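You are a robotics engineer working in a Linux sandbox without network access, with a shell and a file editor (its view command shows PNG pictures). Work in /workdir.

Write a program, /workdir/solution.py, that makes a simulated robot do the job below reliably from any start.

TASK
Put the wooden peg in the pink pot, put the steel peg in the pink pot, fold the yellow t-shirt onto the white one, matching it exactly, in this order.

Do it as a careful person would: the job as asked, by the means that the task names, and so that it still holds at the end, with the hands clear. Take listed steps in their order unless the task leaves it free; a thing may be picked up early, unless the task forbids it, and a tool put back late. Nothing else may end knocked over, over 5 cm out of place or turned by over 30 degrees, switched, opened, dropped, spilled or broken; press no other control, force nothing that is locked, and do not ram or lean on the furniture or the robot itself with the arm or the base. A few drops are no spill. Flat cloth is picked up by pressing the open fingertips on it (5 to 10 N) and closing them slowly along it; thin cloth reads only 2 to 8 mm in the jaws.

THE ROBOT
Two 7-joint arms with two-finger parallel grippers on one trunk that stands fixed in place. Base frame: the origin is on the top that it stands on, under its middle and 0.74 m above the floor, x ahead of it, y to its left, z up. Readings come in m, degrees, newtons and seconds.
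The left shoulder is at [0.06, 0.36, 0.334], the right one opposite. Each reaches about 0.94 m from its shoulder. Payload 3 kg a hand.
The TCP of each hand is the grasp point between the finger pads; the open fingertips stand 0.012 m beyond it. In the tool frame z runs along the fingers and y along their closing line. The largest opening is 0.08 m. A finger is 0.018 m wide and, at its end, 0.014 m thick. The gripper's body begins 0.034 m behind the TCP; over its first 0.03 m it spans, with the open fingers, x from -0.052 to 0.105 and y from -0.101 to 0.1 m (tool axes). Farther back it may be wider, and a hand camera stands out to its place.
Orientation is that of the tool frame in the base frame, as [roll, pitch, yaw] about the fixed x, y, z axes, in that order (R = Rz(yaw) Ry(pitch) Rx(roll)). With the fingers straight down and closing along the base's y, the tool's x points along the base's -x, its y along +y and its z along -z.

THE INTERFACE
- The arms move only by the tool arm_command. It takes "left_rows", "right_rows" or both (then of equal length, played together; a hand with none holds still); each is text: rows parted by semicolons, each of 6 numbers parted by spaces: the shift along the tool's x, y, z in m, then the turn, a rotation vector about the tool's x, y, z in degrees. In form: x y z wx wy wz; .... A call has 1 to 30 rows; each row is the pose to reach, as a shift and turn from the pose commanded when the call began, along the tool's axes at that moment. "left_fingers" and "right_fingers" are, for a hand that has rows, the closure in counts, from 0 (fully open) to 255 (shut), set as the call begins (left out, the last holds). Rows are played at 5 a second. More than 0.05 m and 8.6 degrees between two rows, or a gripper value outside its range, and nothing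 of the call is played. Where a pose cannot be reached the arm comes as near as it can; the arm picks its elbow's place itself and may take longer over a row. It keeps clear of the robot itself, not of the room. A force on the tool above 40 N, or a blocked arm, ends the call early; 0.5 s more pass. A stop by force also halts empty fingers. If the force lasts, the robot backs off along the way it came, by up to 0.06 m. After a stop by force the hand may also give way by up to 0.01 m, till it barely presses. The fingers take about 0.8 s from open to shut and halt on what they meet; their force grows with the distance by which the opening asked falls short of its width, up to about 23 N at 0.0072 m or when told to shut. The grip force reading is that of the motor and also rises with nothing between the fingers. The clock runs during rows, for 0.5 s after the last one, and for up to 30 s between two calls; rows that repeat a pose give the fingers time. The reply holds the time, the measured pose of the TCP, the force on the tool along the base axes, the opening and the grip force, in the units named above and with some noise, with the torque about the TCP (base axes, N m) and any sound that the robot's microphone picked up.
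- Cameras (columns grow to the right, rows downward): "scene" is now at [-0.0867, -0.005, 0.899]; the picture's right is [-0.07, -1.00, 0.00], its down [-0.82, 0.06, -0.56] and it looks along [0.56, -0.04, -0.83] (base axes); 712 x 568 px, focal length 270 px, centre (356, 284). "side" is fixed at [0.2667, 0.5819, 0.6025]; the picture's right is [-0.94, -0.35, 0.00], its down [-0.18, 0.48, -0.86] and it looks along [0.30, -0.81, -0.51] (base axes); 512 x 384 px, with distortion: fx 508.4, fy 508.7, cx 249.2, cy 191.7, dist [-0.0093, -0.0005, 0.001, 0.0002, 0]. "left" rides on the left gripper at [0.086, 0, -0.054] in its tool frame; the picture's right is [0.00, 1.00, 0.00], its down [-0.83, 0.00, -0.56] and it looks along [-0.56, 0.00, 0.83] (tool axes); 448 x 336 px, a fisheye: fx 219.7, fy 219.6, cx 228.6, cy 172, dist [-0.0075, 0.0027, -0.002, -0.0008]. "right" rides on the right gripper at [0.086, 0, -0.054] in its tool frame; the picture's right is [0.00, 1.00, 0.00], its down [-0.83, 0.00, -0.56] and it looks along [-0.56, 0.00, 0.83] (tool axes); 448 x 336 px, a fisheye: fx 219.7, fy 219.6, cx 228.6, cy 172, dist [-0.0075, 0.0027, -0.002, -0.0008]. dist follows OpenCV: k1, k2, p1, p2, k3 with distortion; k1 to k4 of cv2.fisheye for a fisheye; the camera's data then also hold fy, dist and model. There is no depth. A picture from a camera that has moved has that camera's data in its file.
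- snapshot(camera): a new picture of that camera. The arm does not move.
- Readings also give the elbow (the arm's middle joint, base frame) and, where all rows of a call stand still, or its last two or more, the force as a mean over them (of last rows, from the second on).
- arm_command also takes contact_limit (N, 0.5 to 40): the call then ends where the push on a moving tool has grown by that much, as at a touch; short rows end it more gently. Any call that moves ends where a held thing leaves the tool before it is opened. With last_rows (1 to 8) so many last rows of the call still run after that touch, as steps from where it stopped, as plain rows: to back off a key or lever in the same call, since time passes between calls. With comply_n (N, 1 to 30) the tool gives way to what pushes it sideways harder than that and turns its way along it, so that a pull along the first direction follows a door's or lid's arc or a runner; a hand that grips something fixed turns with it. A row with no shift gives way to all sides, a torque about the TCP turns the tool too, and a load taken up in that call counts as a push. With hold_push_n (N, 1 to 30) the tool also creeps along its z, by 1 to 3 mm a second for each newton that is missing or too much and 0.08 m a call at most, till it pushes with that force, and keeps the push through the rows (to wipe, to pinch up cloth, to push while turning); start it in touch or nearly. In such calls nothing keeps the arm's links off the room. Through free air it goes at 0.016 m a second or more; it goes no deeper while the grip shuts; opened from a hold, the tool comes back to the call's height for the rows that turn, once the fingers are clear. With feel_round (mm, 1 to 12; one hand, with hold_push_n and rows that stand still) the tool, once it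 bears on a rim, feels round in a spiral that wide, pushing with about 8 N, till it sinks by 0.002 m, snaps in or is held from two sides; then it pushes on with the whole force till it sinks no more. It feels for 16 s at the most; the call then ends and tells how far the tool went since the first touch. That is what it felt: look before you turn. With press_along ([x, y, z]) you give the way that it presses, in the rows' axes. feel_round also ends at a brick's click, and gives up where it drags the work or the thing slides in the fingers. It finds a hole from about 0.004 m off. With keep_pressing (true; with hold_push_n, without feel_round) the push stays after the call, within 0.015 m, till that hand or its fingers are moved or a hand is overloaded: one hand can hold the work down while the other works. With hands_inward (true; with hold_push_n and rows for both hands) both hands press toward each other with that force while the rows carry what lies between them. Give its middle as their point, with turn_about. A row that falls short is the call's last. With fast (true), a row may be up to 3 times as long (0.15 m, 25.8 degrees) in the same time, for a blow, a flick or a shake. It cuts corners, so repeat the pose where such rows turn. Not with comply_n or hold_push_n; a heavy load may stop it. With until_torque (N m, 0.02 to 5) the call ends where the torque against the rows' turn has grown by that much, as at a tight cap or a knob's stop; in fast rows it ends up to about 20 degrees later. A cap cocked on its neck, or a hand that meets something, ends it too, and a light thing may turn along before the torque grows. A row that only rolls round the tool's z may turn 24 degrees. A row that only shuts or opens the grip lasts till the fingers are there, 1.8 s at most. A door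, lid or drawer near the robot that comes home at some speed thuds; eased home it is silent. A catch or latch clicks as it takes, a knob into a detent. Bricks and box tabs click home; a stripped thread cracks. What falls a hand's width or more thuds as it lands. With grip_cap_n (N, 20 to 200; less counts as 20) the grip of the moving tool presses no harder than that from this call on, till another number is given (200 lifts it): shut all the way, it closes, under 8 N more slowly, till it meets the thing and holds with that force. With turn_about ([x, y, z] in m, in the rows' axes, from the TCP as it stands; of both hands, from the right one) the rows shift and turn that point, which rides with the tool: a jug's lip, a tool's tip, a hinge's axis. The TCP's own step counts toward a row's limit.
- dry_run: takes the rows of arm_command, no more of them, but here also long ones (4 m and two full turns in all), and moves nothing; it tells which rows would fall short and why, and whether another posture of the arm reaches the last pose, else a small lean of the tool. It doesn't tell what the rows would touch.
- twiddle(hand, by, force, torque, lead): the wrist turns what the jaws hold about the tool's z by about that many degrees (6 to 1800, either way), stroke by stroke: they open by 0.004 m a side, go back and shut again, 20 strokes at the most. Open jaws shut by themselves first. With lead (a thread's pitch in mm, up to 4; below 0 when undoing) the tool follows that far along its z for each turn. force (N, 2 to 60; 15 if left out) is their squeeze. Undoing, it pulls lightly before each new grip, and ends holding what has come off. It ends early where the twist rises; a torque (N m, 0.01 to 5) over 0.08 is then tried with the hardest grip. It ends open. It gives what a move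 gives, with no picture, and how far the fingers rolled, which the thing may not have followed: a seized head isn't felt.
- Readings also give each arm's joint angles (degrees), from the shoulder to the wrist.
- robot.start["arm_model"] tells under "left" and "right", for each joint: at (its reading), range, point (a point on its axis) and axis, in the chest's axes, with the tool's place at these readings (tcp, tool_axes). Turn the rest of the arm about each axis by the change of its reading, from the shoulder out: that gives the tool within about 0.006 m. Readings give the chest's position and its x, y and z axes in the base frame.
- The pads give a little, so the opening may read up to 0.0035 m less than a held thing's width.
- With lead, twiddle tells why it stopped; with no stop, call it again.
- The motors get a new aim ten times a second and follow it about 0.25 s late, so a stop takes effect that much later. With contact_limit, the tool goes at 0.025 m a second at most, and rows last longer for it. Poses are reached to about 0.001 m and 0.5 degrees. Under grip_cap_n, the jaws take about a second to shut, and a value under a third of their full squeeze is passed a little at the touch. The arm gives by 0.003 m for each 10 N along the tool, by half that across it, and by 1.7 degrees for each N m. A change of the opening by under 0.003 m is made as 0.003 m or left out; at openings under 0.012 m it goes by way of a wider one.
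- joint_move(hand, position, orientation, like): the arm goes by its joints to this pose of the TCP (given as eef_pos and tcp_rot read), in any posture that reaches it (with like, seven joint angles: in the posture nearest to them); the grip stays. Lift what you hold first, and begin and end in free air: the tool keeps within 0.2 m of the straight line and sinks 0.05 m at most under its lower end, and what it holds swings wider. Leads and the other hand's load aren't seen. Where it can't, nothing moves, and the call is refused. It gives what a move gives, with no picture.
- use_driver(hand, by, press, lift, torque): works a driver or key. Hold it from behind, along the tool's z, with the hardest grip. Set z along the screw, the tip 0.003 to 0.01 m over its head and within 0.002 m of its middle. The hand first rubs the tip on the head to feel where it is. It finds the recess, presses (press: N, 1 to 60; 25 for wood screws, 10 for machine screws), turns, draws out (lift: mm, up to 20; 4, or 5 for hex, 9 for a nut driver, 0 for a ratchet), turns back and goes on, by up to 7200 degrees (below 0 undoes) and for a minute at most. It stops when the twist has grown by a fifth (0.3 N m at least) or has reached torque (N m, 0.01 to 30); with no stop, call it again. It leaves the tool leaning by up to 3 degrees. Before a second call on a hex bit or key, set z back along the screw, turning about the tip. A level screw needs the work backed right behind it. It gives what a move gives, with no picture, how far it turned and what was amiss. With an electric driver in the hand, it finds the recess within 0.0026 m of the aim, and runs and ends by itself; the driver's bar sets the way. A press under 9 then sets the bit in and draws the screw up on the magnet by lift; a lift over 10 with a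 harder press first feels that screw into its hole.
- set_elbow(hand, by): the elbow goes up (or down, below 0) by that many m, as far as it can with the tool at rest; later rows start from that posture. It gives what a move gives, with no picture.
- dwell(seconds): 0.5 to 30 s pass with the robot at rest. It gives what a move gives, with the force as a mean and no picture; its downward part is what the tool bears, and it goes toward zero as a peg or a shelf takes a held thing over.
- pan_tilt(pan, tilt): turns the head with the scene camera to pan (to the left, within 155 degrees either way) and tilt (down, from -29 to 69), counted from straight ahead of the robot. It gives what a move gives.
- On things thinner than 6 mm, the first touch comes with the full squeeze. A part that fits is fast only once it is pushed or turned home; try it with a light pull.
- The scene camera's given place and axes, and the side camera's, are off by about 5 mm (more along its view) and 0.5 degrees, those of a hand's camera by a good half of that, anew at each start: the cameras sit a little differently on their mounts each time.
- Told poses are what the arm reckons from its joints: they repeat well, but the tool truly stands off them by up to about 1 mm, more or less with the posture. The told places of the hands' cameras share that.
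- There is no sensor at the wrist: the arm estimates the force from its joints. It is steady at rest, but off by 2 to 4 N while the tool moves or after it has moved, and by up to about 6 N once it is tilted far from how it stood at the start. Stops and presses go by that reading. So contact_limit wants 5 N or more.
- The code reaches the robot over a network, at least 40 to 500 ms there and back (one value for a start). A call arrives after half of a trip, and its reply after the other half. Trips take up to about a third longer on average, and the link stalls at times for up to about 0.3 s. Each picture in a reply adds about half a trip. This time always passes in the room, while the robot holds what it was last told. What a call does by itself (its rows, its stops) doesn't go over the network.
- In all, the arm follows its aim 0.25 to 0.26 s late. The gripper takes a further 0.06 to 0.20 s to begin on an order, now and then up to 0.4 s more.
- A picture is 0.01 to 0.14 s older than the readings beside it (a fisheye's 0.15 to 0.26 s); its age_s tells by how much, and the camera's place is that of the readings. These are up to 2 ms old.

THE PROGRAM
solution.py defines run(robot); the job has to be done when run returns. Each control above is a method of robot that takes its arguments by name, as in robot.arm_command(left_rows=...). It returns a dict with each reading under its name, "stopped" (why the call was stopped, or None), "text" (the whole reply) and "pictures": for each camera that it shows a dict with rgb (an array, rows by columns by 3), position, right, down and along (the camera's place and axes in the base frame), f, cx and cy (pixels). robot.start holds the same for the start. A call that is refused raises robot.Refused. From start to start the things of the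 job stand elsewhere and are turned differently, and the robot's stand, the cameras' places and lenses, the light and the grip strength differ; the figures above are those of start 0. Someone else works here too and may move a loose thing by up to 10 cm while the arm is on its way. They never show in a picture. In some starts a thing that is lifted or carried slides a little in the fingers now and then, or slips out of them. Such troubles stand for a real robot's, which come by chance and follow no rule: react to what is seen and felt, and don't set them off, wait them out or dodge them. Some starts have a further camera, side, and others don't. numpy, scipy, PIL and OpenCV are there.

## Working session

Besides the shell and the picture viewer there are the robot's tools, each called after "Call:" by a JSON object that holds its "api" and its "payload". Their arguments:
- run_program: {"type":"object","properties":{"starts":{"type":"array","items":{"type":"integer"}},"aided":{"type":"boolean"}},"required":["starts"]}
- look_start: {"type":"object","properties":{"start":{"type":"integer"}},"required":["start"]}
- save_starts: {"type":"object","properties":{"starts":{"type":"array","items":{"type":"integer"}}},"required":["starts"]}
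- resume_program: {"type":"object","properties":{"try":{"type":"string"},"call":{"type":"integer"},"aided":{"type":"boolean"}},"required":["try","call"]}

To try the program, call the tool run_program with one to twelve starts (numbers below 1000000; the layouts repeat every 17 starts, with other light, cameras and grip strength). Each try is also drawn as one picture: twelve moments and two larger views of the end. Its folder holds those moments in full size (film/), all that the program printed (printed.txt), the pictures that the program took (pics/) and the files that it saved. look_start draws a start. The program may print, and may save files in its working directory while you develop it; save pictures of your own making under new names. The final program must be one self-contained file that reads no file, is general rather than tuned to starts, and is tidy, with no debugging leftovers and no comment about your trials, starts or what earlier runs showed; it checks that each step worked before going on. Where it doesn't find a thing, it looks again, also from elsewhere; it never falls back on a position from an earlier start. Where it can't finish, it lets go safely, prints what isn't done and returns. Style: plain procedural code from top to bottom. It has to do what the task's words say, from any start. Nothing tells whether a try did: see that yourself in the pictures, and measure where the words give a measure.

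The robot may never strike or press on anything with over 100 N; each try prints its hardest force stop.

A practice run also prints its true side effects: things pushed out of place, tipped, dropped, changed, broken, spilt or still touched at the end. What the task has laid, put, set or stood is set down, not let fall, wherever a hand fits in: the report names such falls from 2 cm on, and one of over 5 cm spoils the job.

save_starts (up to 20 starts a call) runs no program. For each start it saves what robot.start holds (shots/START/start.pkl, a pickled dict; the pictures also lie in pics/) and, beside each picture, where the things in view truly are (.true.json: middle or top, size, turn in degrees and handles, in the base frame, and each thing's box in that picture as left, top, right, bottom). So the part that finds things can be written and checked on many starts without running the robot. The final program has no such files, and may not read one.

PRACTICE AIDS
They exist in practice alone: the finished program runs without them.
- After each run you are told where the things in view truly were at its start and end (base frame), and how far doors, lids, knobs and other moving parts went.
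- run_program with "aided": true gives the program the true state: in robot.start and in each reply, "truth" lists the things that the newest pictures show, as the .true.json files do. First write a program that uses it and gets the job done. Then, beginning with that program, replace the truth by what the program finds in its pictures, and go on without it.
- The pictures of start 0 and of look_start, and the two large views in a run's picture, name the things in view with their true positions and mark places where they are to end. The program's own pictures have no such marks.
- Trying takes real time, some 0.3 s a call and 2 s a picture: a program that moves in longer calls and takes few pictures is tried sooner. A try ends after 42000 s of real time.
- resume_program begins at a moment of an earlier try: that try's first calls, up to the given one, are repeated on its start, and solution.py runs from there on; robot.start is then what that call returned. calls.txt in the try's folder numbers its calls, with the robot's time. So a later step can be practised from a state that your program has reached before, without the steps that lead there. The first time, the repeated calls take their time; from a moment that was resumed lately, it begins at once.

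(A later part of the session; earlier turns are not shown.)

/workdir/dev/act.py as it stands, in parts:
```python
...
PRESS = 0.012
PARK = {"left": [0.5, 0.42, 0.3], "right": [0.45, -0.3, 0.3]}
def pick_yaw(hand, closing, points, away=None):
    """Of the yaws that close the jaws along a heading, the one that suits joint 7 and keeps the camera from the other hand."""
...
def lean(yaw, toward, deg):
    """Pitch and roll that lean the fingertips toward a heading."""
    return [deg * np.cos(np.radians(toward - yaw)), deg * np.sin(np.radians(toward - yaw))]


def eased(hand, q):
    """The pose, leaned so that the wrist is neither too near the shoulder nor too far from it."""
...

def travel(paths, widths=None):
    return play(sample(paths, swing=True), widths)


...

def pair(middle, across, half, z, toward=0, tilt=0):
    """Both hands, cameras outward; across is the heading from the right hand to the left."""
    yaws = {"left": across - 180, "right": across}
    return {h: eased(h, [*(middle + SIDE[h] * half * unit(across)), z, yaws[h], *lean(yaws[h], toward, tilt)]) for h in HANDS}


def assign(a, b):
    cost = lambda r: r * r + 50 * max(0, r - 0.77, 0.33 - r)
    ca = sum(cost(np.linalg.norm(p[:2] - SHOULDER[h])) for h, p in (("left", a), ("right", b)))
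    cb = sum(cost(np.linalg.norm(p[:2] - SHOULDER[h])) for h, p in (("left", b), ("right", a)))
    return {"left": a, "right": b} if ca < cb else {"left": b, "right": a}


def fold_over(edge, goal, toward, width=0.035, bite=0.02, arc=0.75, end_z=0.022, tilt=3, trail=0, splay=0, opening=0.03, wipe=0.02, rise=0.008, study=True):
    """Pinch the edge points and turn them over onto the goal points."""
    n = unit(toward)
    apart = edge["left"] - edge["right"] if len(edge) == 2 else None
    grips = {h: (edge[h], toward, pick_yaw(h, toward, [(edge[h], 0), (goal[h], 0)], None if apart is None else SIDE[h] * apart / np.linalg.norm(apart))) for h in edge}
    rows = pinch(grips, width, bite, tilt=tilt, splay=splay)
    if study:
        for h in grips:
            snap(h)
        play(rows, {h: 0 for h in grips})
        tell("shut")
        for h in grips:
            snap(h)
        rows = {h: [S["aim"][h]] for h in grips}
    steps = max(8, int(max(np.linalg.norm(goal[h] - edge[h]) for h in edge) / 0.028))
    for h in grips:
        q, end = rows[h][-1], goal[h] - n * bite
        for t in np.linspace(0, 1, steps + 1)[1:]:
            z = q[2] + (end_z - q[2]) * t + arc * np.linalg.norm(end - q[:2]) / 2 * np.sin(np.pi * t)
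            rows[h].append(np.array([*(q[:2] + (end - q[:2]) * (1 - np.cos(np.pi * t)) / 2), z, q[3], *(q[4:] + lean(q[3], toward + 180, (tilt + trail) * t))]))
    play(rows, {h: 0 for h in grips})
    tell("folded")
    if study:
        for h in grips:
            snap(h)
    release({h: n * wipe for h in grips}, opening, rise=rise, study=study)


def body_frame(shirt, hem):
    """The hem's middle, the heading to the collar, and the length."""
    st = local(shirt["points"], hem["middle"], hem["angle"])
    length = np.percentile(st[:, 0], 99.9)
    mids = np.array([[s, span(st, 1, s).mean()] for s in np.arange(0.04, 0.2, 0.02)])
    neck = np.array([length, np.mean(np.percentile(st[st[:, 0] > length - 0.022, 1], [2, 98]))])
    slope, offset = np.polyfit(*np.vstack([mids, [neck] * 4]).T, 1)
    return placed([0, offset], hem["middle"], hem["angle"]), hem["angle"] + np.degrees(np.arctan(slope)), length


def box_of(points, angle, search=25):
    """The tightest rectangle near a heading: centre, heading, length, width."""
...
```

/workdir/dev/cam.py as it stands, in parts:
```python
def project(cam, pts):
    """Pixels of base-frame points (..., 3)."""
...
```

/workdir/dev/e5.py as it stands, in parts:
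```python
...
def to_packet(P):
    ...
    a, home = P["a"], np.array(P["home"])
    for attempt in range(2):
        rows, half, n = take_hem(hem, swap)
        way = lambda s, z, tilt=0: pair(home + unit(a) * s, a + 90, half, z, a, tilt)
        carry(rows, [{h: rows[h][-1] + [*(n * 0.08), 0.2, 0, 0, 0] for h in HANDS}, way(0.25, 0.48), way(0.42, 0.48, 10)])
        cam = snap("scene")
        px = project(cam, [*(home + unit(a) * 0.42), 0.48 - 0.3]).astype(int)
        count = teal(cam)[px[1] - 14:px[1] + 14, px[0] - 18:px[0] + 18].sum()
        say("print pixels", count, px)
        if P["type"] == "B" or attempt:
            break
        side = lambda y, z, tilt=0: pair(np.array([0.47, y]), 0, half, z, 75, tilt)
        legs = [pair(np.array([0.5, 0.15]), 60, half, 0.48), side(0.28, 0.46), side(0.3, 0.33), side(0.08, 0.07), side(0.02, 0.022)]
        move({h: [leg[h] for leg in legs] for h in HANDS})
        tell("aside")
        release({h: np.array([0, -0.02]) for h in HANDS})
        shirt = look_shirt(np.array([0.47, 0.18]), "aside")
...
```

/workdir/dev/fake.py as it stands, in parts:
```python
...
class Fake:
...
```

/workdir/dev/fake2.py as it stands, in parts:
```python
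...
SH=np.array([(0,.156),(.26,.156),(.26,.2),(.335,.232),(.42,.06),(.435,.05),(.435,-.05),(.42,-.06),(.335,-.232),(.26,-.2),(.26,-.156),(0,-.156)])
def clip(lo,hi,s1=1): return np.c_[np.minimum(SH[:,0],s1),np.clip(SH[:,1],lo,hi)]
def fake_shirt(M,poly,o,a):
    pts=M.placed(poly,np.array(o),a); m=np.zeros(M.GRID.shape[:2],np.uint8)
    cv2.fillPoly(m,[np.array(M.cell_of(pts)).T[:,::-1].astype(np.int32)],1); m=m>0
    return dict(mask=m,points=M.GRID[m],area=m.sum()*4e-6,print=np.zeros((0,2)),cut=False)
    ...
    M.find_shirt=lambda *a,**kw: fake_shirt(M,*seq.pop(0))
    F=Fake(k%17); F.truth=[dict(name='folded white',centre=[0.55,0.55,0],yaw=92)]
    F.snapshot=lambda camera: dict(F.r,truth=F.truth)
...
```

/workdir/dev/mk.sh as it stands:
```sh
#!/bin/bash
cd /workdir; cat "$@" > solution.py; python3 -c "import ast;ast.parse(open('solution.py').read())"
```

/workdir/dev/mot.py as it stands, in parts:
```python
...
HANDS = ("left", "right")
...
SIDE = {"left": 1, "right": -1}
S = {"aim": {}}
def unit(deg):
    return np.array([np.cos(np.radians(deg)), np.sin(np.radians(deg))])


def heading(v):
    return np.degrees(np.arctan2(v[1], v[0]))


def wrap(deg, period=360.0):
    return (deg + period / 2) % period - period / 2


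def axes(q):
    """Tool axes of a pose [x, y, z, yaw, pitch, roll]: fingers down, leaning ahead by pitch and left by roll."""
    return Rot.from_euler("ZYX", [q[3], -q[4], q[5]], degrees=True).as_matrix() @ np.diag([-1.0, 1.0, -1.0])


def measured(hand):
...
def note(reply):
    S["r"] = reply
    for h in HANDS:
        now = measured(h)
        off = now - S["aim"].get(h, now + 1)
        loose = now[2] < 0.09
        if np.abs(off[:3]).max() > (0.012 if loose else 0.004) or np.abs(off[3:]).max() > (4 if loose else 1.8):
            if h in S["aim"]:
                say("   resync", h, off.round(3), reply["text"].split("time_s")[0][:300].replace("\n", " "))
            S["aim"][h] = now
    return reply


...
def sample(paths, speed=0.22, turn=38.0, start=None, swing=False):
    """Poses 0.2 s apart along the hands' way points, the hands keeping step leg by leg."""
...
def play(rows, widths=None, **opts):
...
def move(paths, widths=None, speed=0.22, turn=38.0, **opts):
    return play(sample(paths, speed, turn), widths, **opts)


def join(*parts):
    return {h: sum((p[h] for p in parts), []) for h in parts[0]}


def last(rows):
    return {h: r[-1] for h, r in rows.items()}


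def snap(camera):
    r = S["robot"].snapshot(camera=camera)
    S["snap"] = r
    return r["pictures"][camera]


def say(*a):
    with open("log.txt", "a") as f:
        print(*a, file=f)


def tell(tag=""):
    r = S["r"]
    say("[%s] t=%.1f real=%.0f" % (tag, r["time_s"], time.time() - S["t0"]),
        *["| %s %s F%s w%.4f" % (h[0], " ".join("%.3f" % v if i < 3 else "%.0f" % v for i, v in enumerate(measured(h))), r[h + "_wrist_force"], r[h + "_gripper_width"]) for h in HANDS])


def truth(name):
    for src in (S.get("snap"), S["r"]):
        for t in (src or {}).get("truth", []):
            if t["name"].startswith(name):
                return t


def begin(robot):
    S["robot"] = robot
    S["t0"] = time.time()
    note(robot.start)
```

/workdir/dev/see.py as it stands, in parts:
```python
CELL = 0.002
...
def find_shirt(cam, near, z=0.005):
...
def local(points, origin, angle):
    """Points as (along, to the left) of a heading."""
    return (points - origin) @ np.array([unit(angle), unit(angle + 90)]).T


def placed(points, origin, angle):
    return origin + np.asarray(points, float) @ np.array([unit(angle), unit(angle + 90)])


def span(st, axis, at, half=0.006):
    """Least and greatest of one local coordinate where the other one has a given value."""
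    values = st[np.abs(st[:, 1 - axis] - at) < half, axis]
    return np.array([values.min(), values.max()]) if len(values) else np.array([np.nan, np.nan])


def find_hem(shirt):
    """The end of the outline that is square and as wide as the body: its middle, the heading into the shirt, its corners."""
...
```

View /workdir/v/m.png

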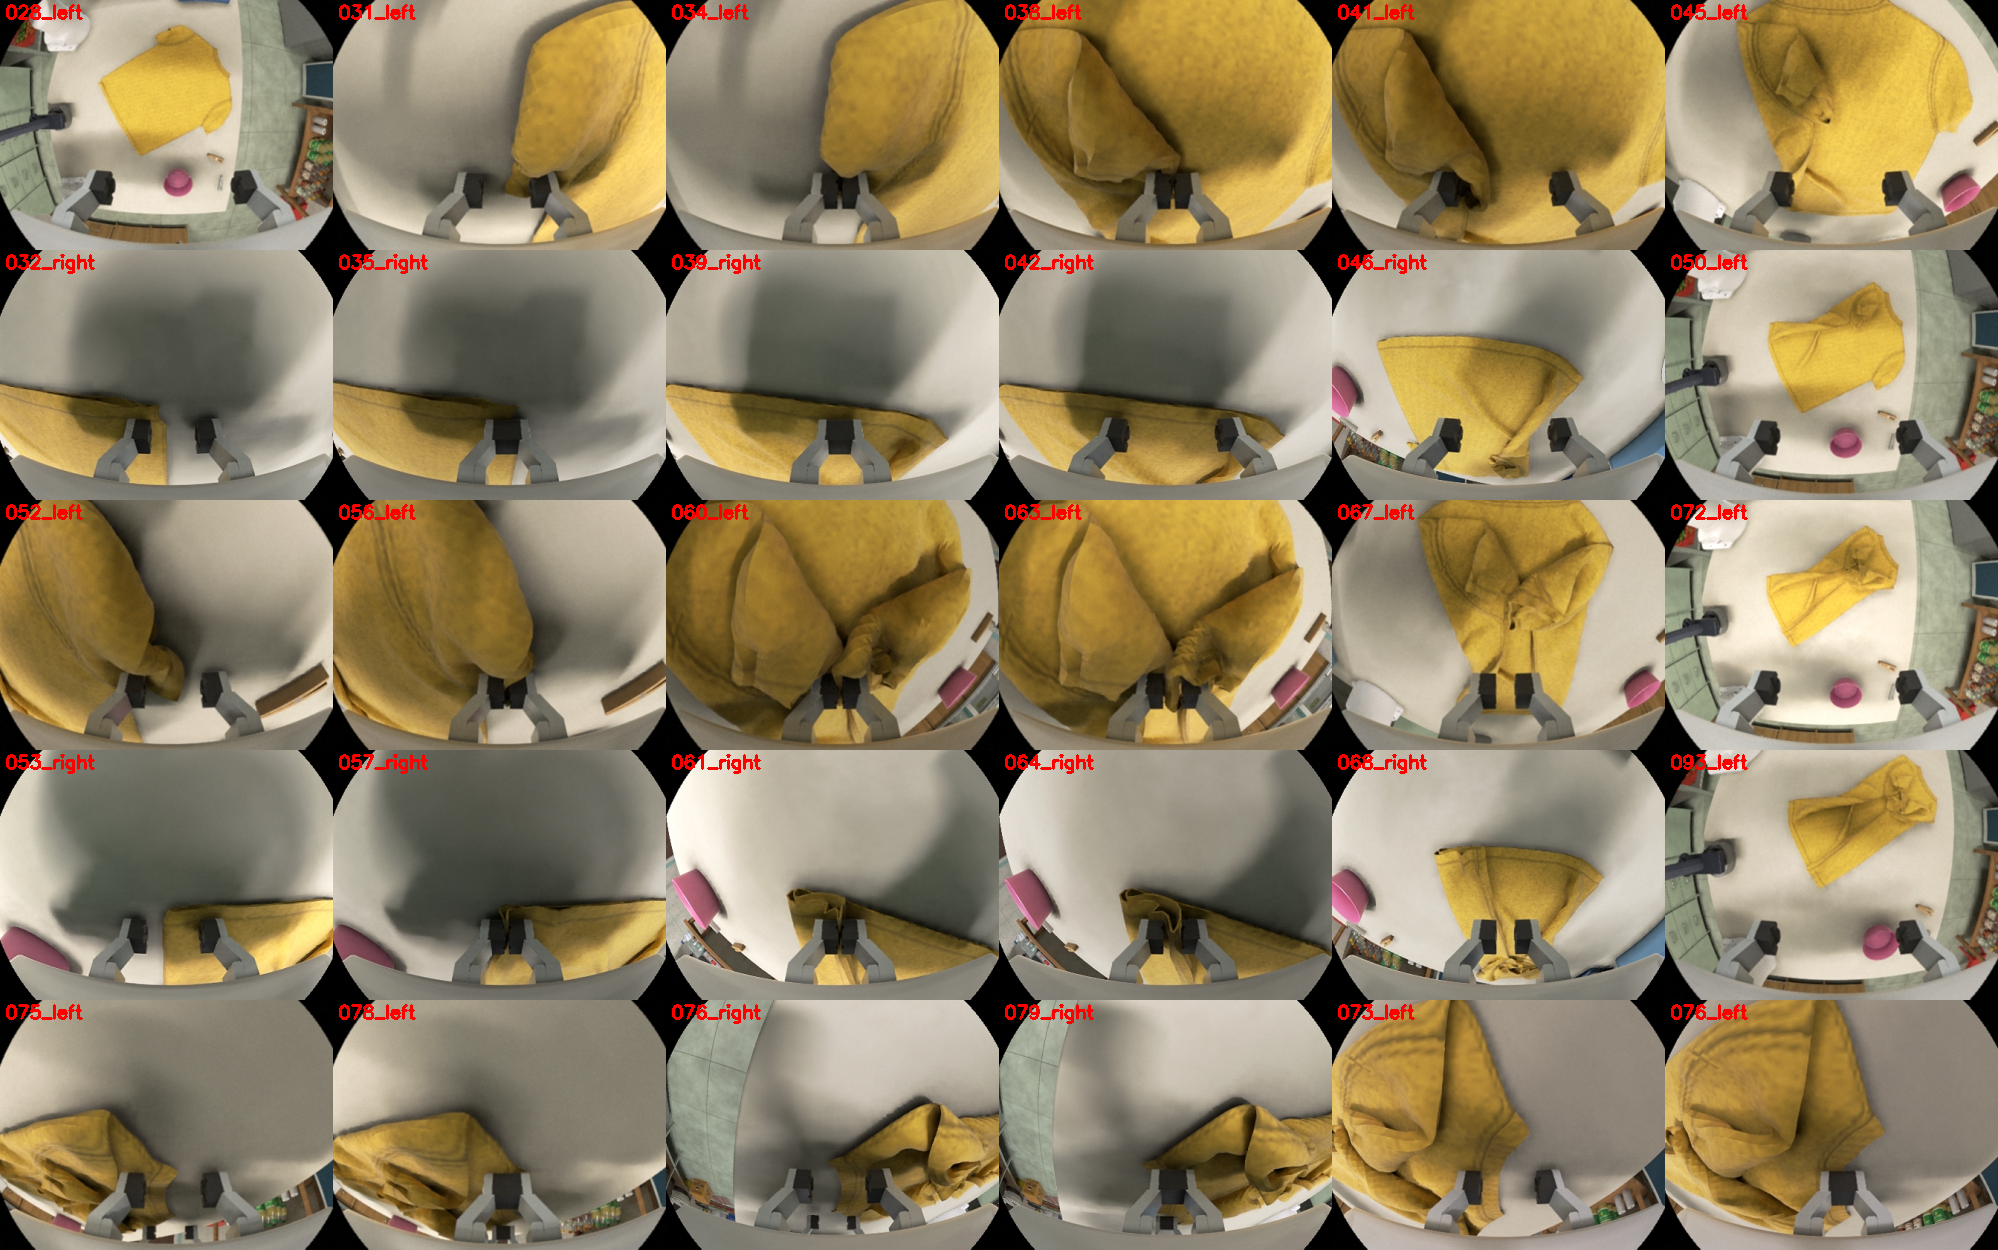

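View /workdir/v/m2.png

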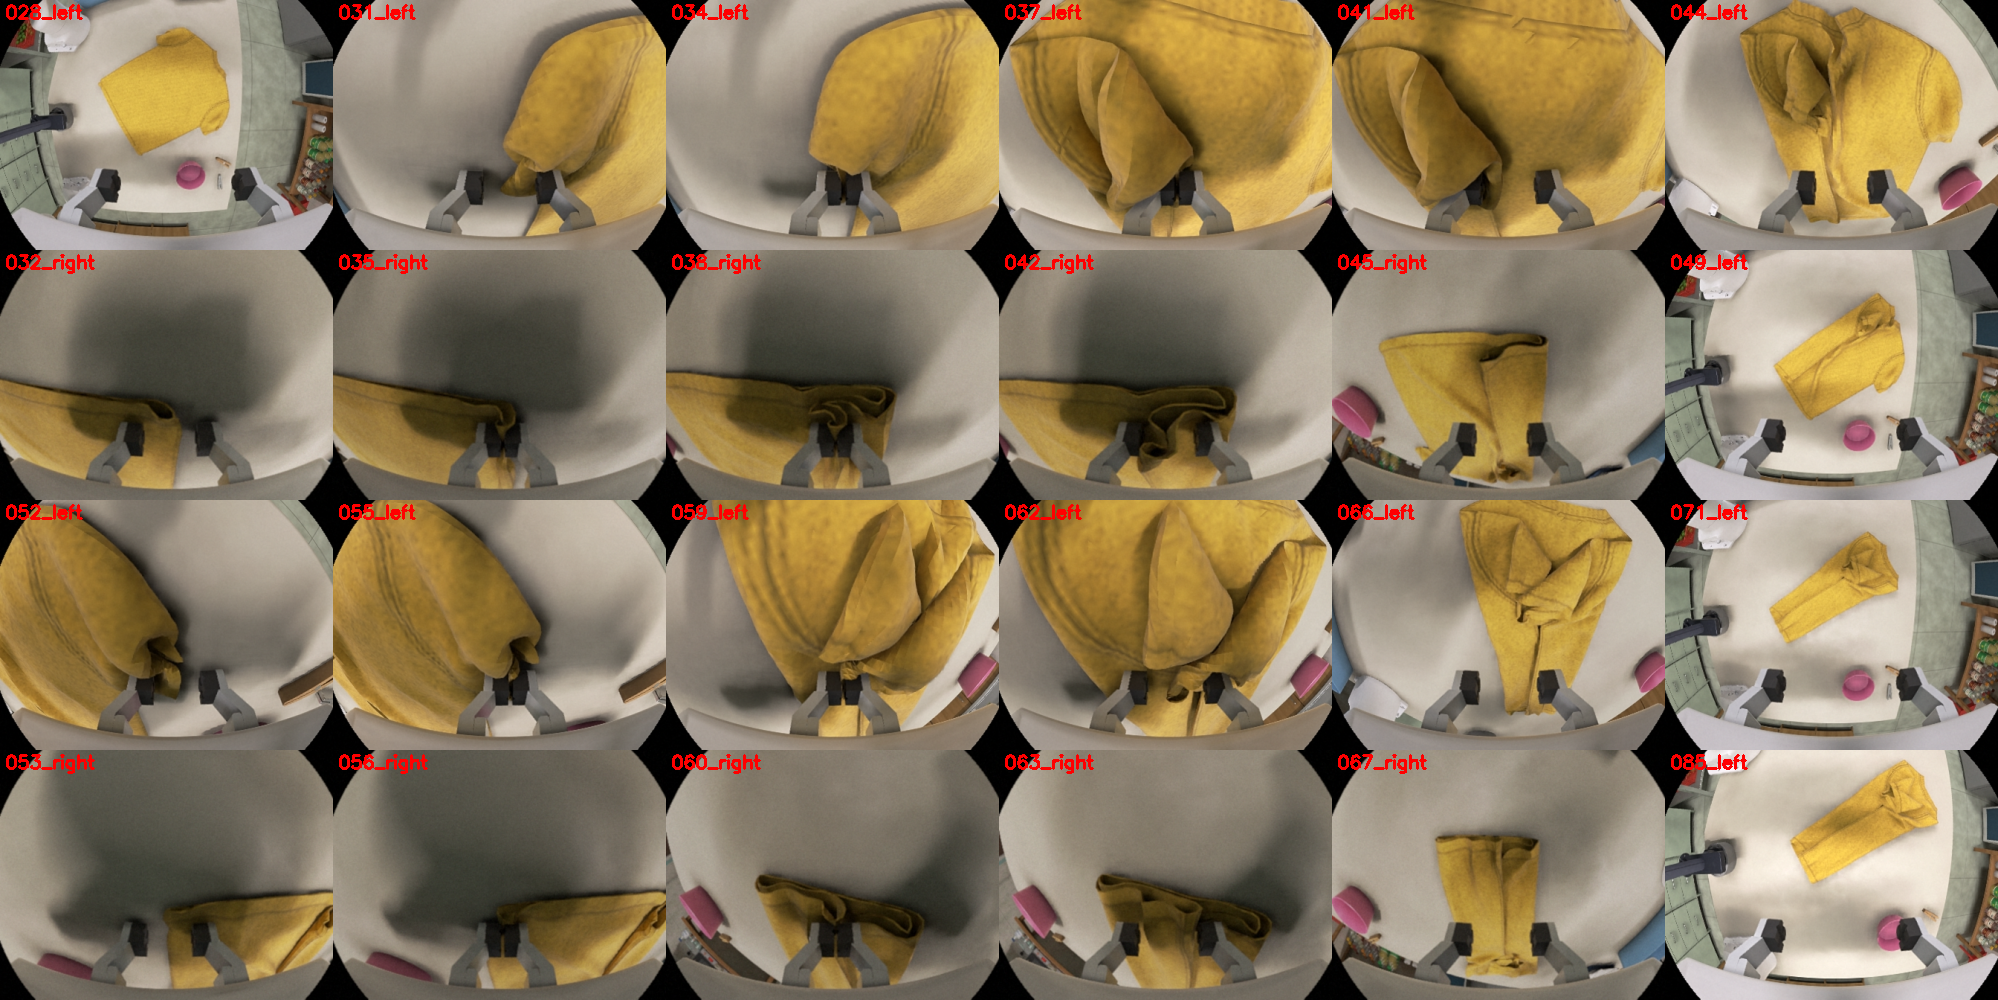

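```bash
cd /workdir && python3 - <<'E'
s=open('dev/mot.py').read()
s=s.replace('''reply["text"].split("time_s")[0][:300].replace("\\n", " "))''','''[x[:300] for x in reply["text"].split("\\n") if not x.startswith(("left_", "right_", "time_s", "chest", "head", "truth"))][:3])''')
open('dev/mot.py','w').write(s)
s=open('dev/act.py').read()
old=s[s.index('def travel('):s.index('def pair(')]
new='''def arrived(goals):
    return all(np.linalg.norm(measured(h)[:3] - q[:3]) < 0.01 for h, q in goals.items())


def travel(goals, widths=None):
    """Through free air; where the arms are in each other's way they go one after the other."""
    goals = {h: np.array(q, float) for h, q in goals.items()}
    for hands in (list(goals), ["right"], ["left"], ["right"], ["left"]):
        hands = [h for h in hands if h in goals and (len(hands) == len(goals) or not arrived({h: goals[h]}))]
        if hands:
            play(sample({h: [goals[h]] for h in hands}, swing=True), {h: w for h, w in (widths or {}).items() if h in hands})
        if arrived(goals):
            return True
    return False


def look(centre, height=0.57, yaw=-90):
    tcp = np.array([*centre, height]) - axes([0, 0, 0, yaw, -21, 0]) @ [0.086, 0, -0.054]
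    right = [*PARK["right"], S["aim"]["right"][3], 0, 0]
    if np.linalg.norm((S["aim"]["left"] - S["aim"]["right"])[:2]) < 0.2:
        travel({"right": right})
    travel({"left": [*tcp, yaw, -21, 0], "right": right}, {"left": 0.08})
    return snap("left")


def look_shirt(centre, tag, height=0.57, z=0.005):
    shirt = find_shirt(look(centre, height), centre, z)
    t = truth("yellow")
    say(tag, "area %.4f print %.4f" % (shirt["area"], len(shirt["print"]) * CELL ** 2), {k: v for k, v in (t or {}).items() if k not in ("name", "box")})
    tell(tag)
    return shirt


def hold_still(hands, n, shift=None):
    """Rows that give the jaws time."""
    shift = shift or {h: np.zeros(3) for h in hands}
    return {h: [S["aim"][h] + [*shift[h] * min(1, (i + 1) / 2), 0, 0, 0] + [0, 0, 0.0003 * (i % 2), 0, 0, 0] for i in range(n)] for h in hands}


def pinch(grips, width=0.035, bite=0.02, floor=0.0, thick=0.0, high=0.12, scoop=True, study=False):
    """grips: hand -> (edge point, heading into the cloth, yaw). True if every hand has cloth."""
    todo = dict(grips)
    for attempt in range(3):
        at = lambda h, z: [*(todo[h][0] + unit(todo[h][1]) * (bite - width / 2)), floor + z, todo[h][2], 0, 0]
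        if attempt == 0 and not travel({h: at(h, high) for h in todo}, {h: width for h in todo}):
            return False
        rows = sample({h: [at(h, PRESS + thick + 0.016)] for h in todo}, speed=0.22 if attempt == 0 else 0.03)
        play(join(rows, sample({h: [at(h, PRESS + thick)] for h in todo}, speed=0.025, start=last(rows))), {h: width for h in todo})
        tell("pressed")
        ease = {h: np.clip((S["r"][h + "_wrist_force"][2] - 9) * 0.0003, -0.002, 0.004) for h in todo}
        shift = {h: np.array([*unit(todo[h][1]) * (width / 2 - 0.004) * scoop, ease[h]]) for h in todo}
        if play(hold_still(todo, 4, shift), {h: 0 for h in todo})["stopped"]:
            play(hold_still(todo, 4), {h: 0 for h in todo})
        tell("shut")
        if study:
            for h in todo:
                snap(h)
        todo = {h: g for h, g in todo.items() if S["r"][h + "_gripper_width"] < 0.001}
        if not todo:
            return True
        move({h: [S["aim"][h] + [0, 0, 0.016, 0, 0, 0]] for h in todo}, speed=0.08)
        bite += 0.012
        width += 0.004
    return False


def release(wipe, width=0.04, up=0.1, rise=0.01):
    rows = hold_still(wipe, 4)
    rows = join(rows, sample({h: [rows[h][-1] + [*wipe[h], rise, 0, 0, 0]] for h in wipe}, speed=0.08, start=last(rows)))
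    rows = join(rows, sample({h: [eased(h, [*rows[h][-1][:2], up + rows[h][-1][2], rows[h][-1][3], 0, 0])] for h in wipe}, start=last(rows)))
    if play(rows, {h: width for h in wipe})["stopped"]:
        move({h: [S["aim"][h] + [0, 0, up, 0, 0, 0]] for h in wipe}, {h: width for h in wipe})


def carry(legs, speed=0.22):
    reply = move({h: [leg[h] for leg in legs] for h in legs[0]}, speed=speed)
    tell("carried")
    return reply


def raised(shift, up):
    return {h: S["aim"][h] + [*shift[h], up, 0, 0, 0] for h in shift}


'''
s=s.replace(old,new)
old=s[s.index('def fold_over('):s.index('def body_frame(')]
new='''def fold_over(edge, goal, toward, width=0.035, bite=0.02, thick=0.0, arc=0.75, end_z=0.024, opening=0.04, wipe=0.02):
    """Pinch the edge points and turn them over onto the goal points."""
    n = unit(toward)
    apart = edge["left"] - edge["right"]
    grips = {h: (edge[h], toward, pick_yaw(h, toward, [(edge[h], 0), (goal[h], 0)], SIDE[h] * apart / np.linalg.norm(apart))) for h in edge}
    if not pinch(grips, width, bite, thick=thick):
        raise RuntimeError("pinch")
    steps = max(8, int(max(np.linalg.norm(goal[h] - edge[h]) for h in edge) / 0.028))
    rows = {h: [] for h in grips}
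    for h in grips:
        q = S["aim"][h]
        end = goal[h] - n * ((q[:2] - edge[h]) @ n + 0.004)
        for t in np.linspace(0, 1, steps + 1)[1:]:
            z = q[2] + (end_z - q[2]) * t + arc * np.linalg.norm(end - q[:2]) / 2 * np.sin(np.pi * t)
            rows[h].append(np.array([*(q[:2] + (end - q[:2]) * (1 - np.cos(np.pi * t)) / 2), z, q[3], 0, 0]))
        rows[h].insert(-1, (rows[h][-2] + 2 * rows[h][-1]) / 3)
    play(rows)
    tell("folded")
    release({h: n * wipe for h in grips}, opening)


'''
s=s.replace(old,new)
open('dev/act.py','w').write(s)
E
cat > dev/e7.py <<'E'

import os


def teal(cam):
    h, s, v = cv2.split(cv2.cvtColor(cam["rgb"].astype(np.float32) / 255, cv2.COLOR_RGB2HSV))
    return (h > 150) & (h < 215) & (s > 0.2)


def spread(shirt, P):
    hull = cv2.convexHull(shirt["points"].astype(np.float32))[:, 0].astype(float)
    d = np.linalg.norm(hull[:, None] - hull[None], axis=2)
    i, j = np.unravel_index(d.argmax(), d.shape)
    pts = assign(hull[i], hull[j])
    across = heading(pts["left"] - pts["right"])
    u = unit(across)
    pinch({h: (pts[h] - SIDE[h] * P["inset"] * u, across - 90, across - 180 * (h == "left")) for h in HANDS}, 0.05, 0.025, high=0.16, scoop=False)
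    at = lambda x, z, half: pair(np.array([x, 0.14]), 90, half, z)
    half = 0.226 - P["inset"]
    carry([raised({h: SIDE[h] * 0.02 * u for h in HANDS}, 0.08), at(0.36, 0.41, half), at(0.3, 0.38, half), at(0.64, 0.035, half)])
    release({h: np.array([0.02, 0]) for h in HANDS}, 0.05)


def take_hem(hem):
    pts = dict(zip(HANDS, hem["corners"]))
    across = wrap(heading(pts["left"] - pts["right"]) - 90) + 90
    u, n = unit(across), unit(hem["angle"])
    if not pinch({h: (pts[h] - SIDE[h] * 0.014 * u, hem["angle"], across - 180 * (h == "left")) for h in HANDS}):
        raise RuntimeError("hem")
    return np.linalg.norm(pts["left"] - pts["right"]) / 2 - 0.014, n


def lay_flat(P):
    look(np.array([0.55, 0.55]), 0.4, 0)
    S["pile"] = truth("folded white")
    spread(look_shirt(np.array([0.52, 0.17]), "heap"), P)
    hem = find_hem(look_shirt(np.array([0.5, 0.14]), "open"))
    a, home = P["a"], np.array(P["home"])
    for attempt in range(2):
        half, n = take_hem(hem)
        way = lambda s, z, tilt=0: pair(home + unit(a) * s, a + 90, half, z, a, tilt)
        carry([raised({h: n * 0.08 for h in HANDS}, 0.2), way(0.25, 0.48), way(0.42, 0.48, 10)])
        cam = snap("scene")
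        px = project(cam, [*(home + unit(a) * 0.42), 0.48 - 0.3]).astype(int)
        count = teal(cam)[px[1] - 14:px[1] + 14, px[0] - 18:px[0] + 18].sum()
        say("print pixels", count, px)
        if count > 12 or attempt:
            break
        side = lambda y, z: pair(np.array([0.47, y]), 0, half, z)
        carry([pair(np.array([0.5, 0.15]), 60, half, 0.48), side(0.28, 0.46), side(0.3, 0.33), side(0.06, 0.07), side(0.0, 0.024)])
        release({h: np.array([0, -0.02]) for h in HANDS})
        hem = find_hem(look_shirt(np.array([0.47, 0.18]), "aside"))
    carry([way(0.42, 0.44, 10), way(0.24, 0.25), way(0.07, 0.07), way(0, 0.025)])
    release({h: -unit(a) * 0.02 for h in HANDS})
    return look_shirt(home + unit(a) * 0.2, "flat")


def fold_sides(shirt, P):
    origin, a, length = body_frame(shirt, find_hem(shirt))
    say("frame", origin, a, length)
    centre = origin + unit(a) * 0.21
    for side in (1, -1):
        st = local(shirt["points"], origin, a)
        k = (side + 1) // 2
        low = np.array([span(st, 0, side * 0.13)[0] + 0.016, span(st, 1, 0.025)[k]])
        tip = np.array([length - P["tip"], span(st, 1, length - P["tip"], 0.004)[k]])
        edge = assign(placed(low, origin, a), placed(tip, origin, a))
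        goal = {}
        for h in HANDS:
            s, t = local(edge[h], origin, a)
            goal[h] = placed([s, 2 * side * (P["crease"] if s > 0.2 else 0.089) - t], origin, a)
        say("tip", tip)
        fold_over(edge, goal, a - 90 * side, bite=0.022, width=0.038, opening=P["opening"], wipe=P["wipe"])
        shirt = look_shirt(centre, "side", 0.5)
    return shirt, origin, a


def fold_half(shirt, origin, a, P):
    st = local(shirt["points"], origin, a)
    mid = np.mean([span(st, 1, s).mean() for s in (0.02, 0.04, 0.06)])
    top = np.mean([span(st, 1, s).mean() for s in (0.3, 0.33, 0.36)])
    neck_s = span(st, 0, top, 0.07)[1]
    edge = {h: placed([span(st, 0, mid + SIDE[h] * 0.068)[0], mid + SIDE[h] * 0.068], origin, a) for h in HANDS}
    goal = {h: placed([neck_s - P["short"], top + SIDE[h] * 0.068], origin, a) for h in HANDS}
    fold_over(edge, goal, a, width=0.04, bite=0.024, thick=0.002, end_z=0.032)
    return look_shirt(origin + unit(a) * 0.32, "packet", 0.42, 0.015)


def take_fold(shirt, a, P):
    c, a, L, W = box_of(shirt["points"], a, 15)
    st = local(shirt["points"], c, a)
    pts = {h: placed([span(st, 0, SIDE[h] * 0.068)[0], SIDE[h] * 0.068], c, a) for h in HANDS}
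    say("packet", c, a, L, W)
    if not pinch({h: (pts[h], a, a - 90 * SIDE[h]) for h in HANDS}, P["fw"], P["fbite"], thick=0.004, study=True):
        raise RuntimeError("fold")
    return c, a, L


def slide_pile(centre, angle, goal, side, tilt):
    """The left hand's open fingers push the pile from one of its long sides."""
    yaw = angle + 90 * side
    at = lambda c, gap, z: {"left": [*placed([0, side * (0.0945 + gap)], c, angle), z, yaw, *lean(yaw, angle - 90 * side, tilt)]}
    travel({"left": at(centre, 0.045, 0.16)["left"]}, {"left": 0.08})
    carry([at(centre, 0.04, 0.022)])
    carry([at(centre, 0.013, 0.022), at(goal, 0.013, 0.022)], speed=0.07)
    snap("left"); snap("side")
    carry([at(goal, 0.04, 0.03), at(goal, 0.06, 0.16)])


def run(robot):
    begin(robot)
    key = int(os.getcwd().split("start")[-1])
    P = dict(a=28, home=(0.268, -0.005), inset=0.022, tip=0.09, crease=0.093, opening=0.04, wipe=0.02, short=0.03, fw=0.045, fbite=0.025, touch=-0.125, bulge=0.02)
    P.update({8: {}, 25: dict(tip=0.065, fbite=0.02, fw=0.04, bulge=0.04, inset=0.018), 4: dict(tip=0.115, touch=-0.15, opening=0.05, wipe=0.01),
              14: dict(tip=0.065, short=0.045, fbite=0.032, fw=0.055, inset=0.026), 2: dict(tip=0.09, touch=-0.11, bulge=0.0), 5: dict(tip=0.115, short=0.02, wipe=0.03)}[key])
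    say(key, P)
    shirt, origin, a = fold_sides(lay_flat(P), P)
    shirt = fold_half(shirt, origin, a, P)
    c, a, L = take_fold(shirt, a, P)
    rest = np.array([0.285, 0.0])
    carry([raised({h: -unit(a) * 0.02 for h in HANDS}, 0.016), pair(rest, 100, 0.068, 0.03), pair(rest, 100, 0.068, 0.024)], speed=0.15)
    release({h: -unit(10) * 0.02 for h in HANDS}, 0.045)
    travel({"right": [*PARK["right"], S["aim"]["right"][3], 0, 0]})
    home, pa = np.array(S["pile"]["centre"][:2]), S["pile"]["yaw"] - 90
    slide_pile(home, pa, np.array([0.53, 0.26]), 1, 20)
    look(np.array([0.53, 0.26]), 0.4)
    w = truth("folded white")
    say(w, truth("folded blue"))
    pc, pa = np.array(w["centre"][:2]), w["yaw"] - 90
    shirt = look_shirt(rest + unit(10) * 0.1, "back", 0.42, 0.015)
    c, a, L = take_fold(shirt, 10, P)
    on = lambda s, z: pair(pc + unit(pa) * s, pa + 90, 0.068, 0.054 + z)
    h = L - 0.015
    carry([raised({k: unit(a) * 0.03 for k in HANDS}, 0.1), raised({k: unit(a) * 0.11 for k in HANDS}, 0.21), raised({k: unit(a) * 0.13 for k in HANDS}, 0.27), on(P["touch"] - 0.02, h + 0.04)], speed=0.15)
    snap("scene"); snap("side")
    end = L / 2 - 0.02
    carry([on(P["touch"], h), on((P["touch"] + end) / 2 + P["bulge"] * 0.7, h / 2 + P["bulge"] * 0.7), on(end - 0.015, 0.035), on(end, 0.016)], speed=0.12)
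    snap("side")
    release({k: unit(pa) * 0.02 for k in HANDS}, 0.05)
    look_shirt(pc, "on pile", 0.36, 0.06)
    snap("side")
    w = truth("folded white") or w
    say(w)
    slide_pile(np.array(w["centre"][:2]), w["yaw"] - 90, home, -1, 38)
    look_shirt(home, "end", 0.36, 0.06)
    say(S["pile"], truth("folded white"))
E
bash dev/mk.sh dev/mot.py dev/cam.py dev/see.py dev/act.py dev/e7.py
cat > dev/t4.py <<'E'
from fake2 import *
for k in (8,2):
    import solution as M; importlib.reload(M)
    os.makedirs(f'/tmp/f_start{k}',exist_ok=True); os.chdir(f'/tmp/f_start{k}')
    R=np.array([(-.11,.09),(.11,.09),(.11,-.09),(-.11,-.09)])
    seq=[(np.array([(0,.12),(.08,0),(0,-.12),(-.08,0)]),(.52,.17),31),(clip(-1,1,.28),(.36,.14),0)]
    if k==2: seq+=[(clip(-1,1,.3),(.47,-0.01),90)]
    seq+=[(p,(.255,-.01),28) for p in (SH,clip(-1,.09),clip(-.09,.09))]+[(R,(.535,.14),28),(R,(.375,.015),12)]+[(R,(.53,.26),5)]*3
    M.find_shirt=lambda *a,**kw: fake_shirt(M,*seq.pop(0))
    M.teal=lambda cam: np.full((800,800),k==8)
    F=Fake(k%17); n=[0]
    def sn(camera):
        n[0]+=1; return dict(F.r,truth=[dict(name='folded white',centre=[0.55,0.55,0] if n[0]<3 else [0.53,0.26,0],yaw=95)])
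    F.snapshot=sn
    M.run(F); print(k,round(F.t),F.log[::3])
E
cd dev && python3 t4.py
```

```text
8 167 [(25.0, 'left', [0.36, 0.28, 0.12], -76, np.float64(0.31)), (28.0, 'left', [0.36, 0.28, 0.03], -76, np.float64(0.31)), (28.0, 'left', [0.36, 0.28, 0.02], -76, np.float64(0.31)), (30.2, 'left', [0.37, 0.28, 0.01], -76, np.float64(0.32))]
2 196 [(25.6, 'left', [0.36, 0.28, 0.12], -76, np.float64(0.31)), (28.6, 'left', [0.36, 0.28, 0.03], -76, np.float64(0.31)), (28.6, 'left', [0.36, 0.28, 0.02], -76, np.float64(0.31)), (30.8, 'left', [0.37, 0.28, 0.01], -76, np.float64(0.32))]
```

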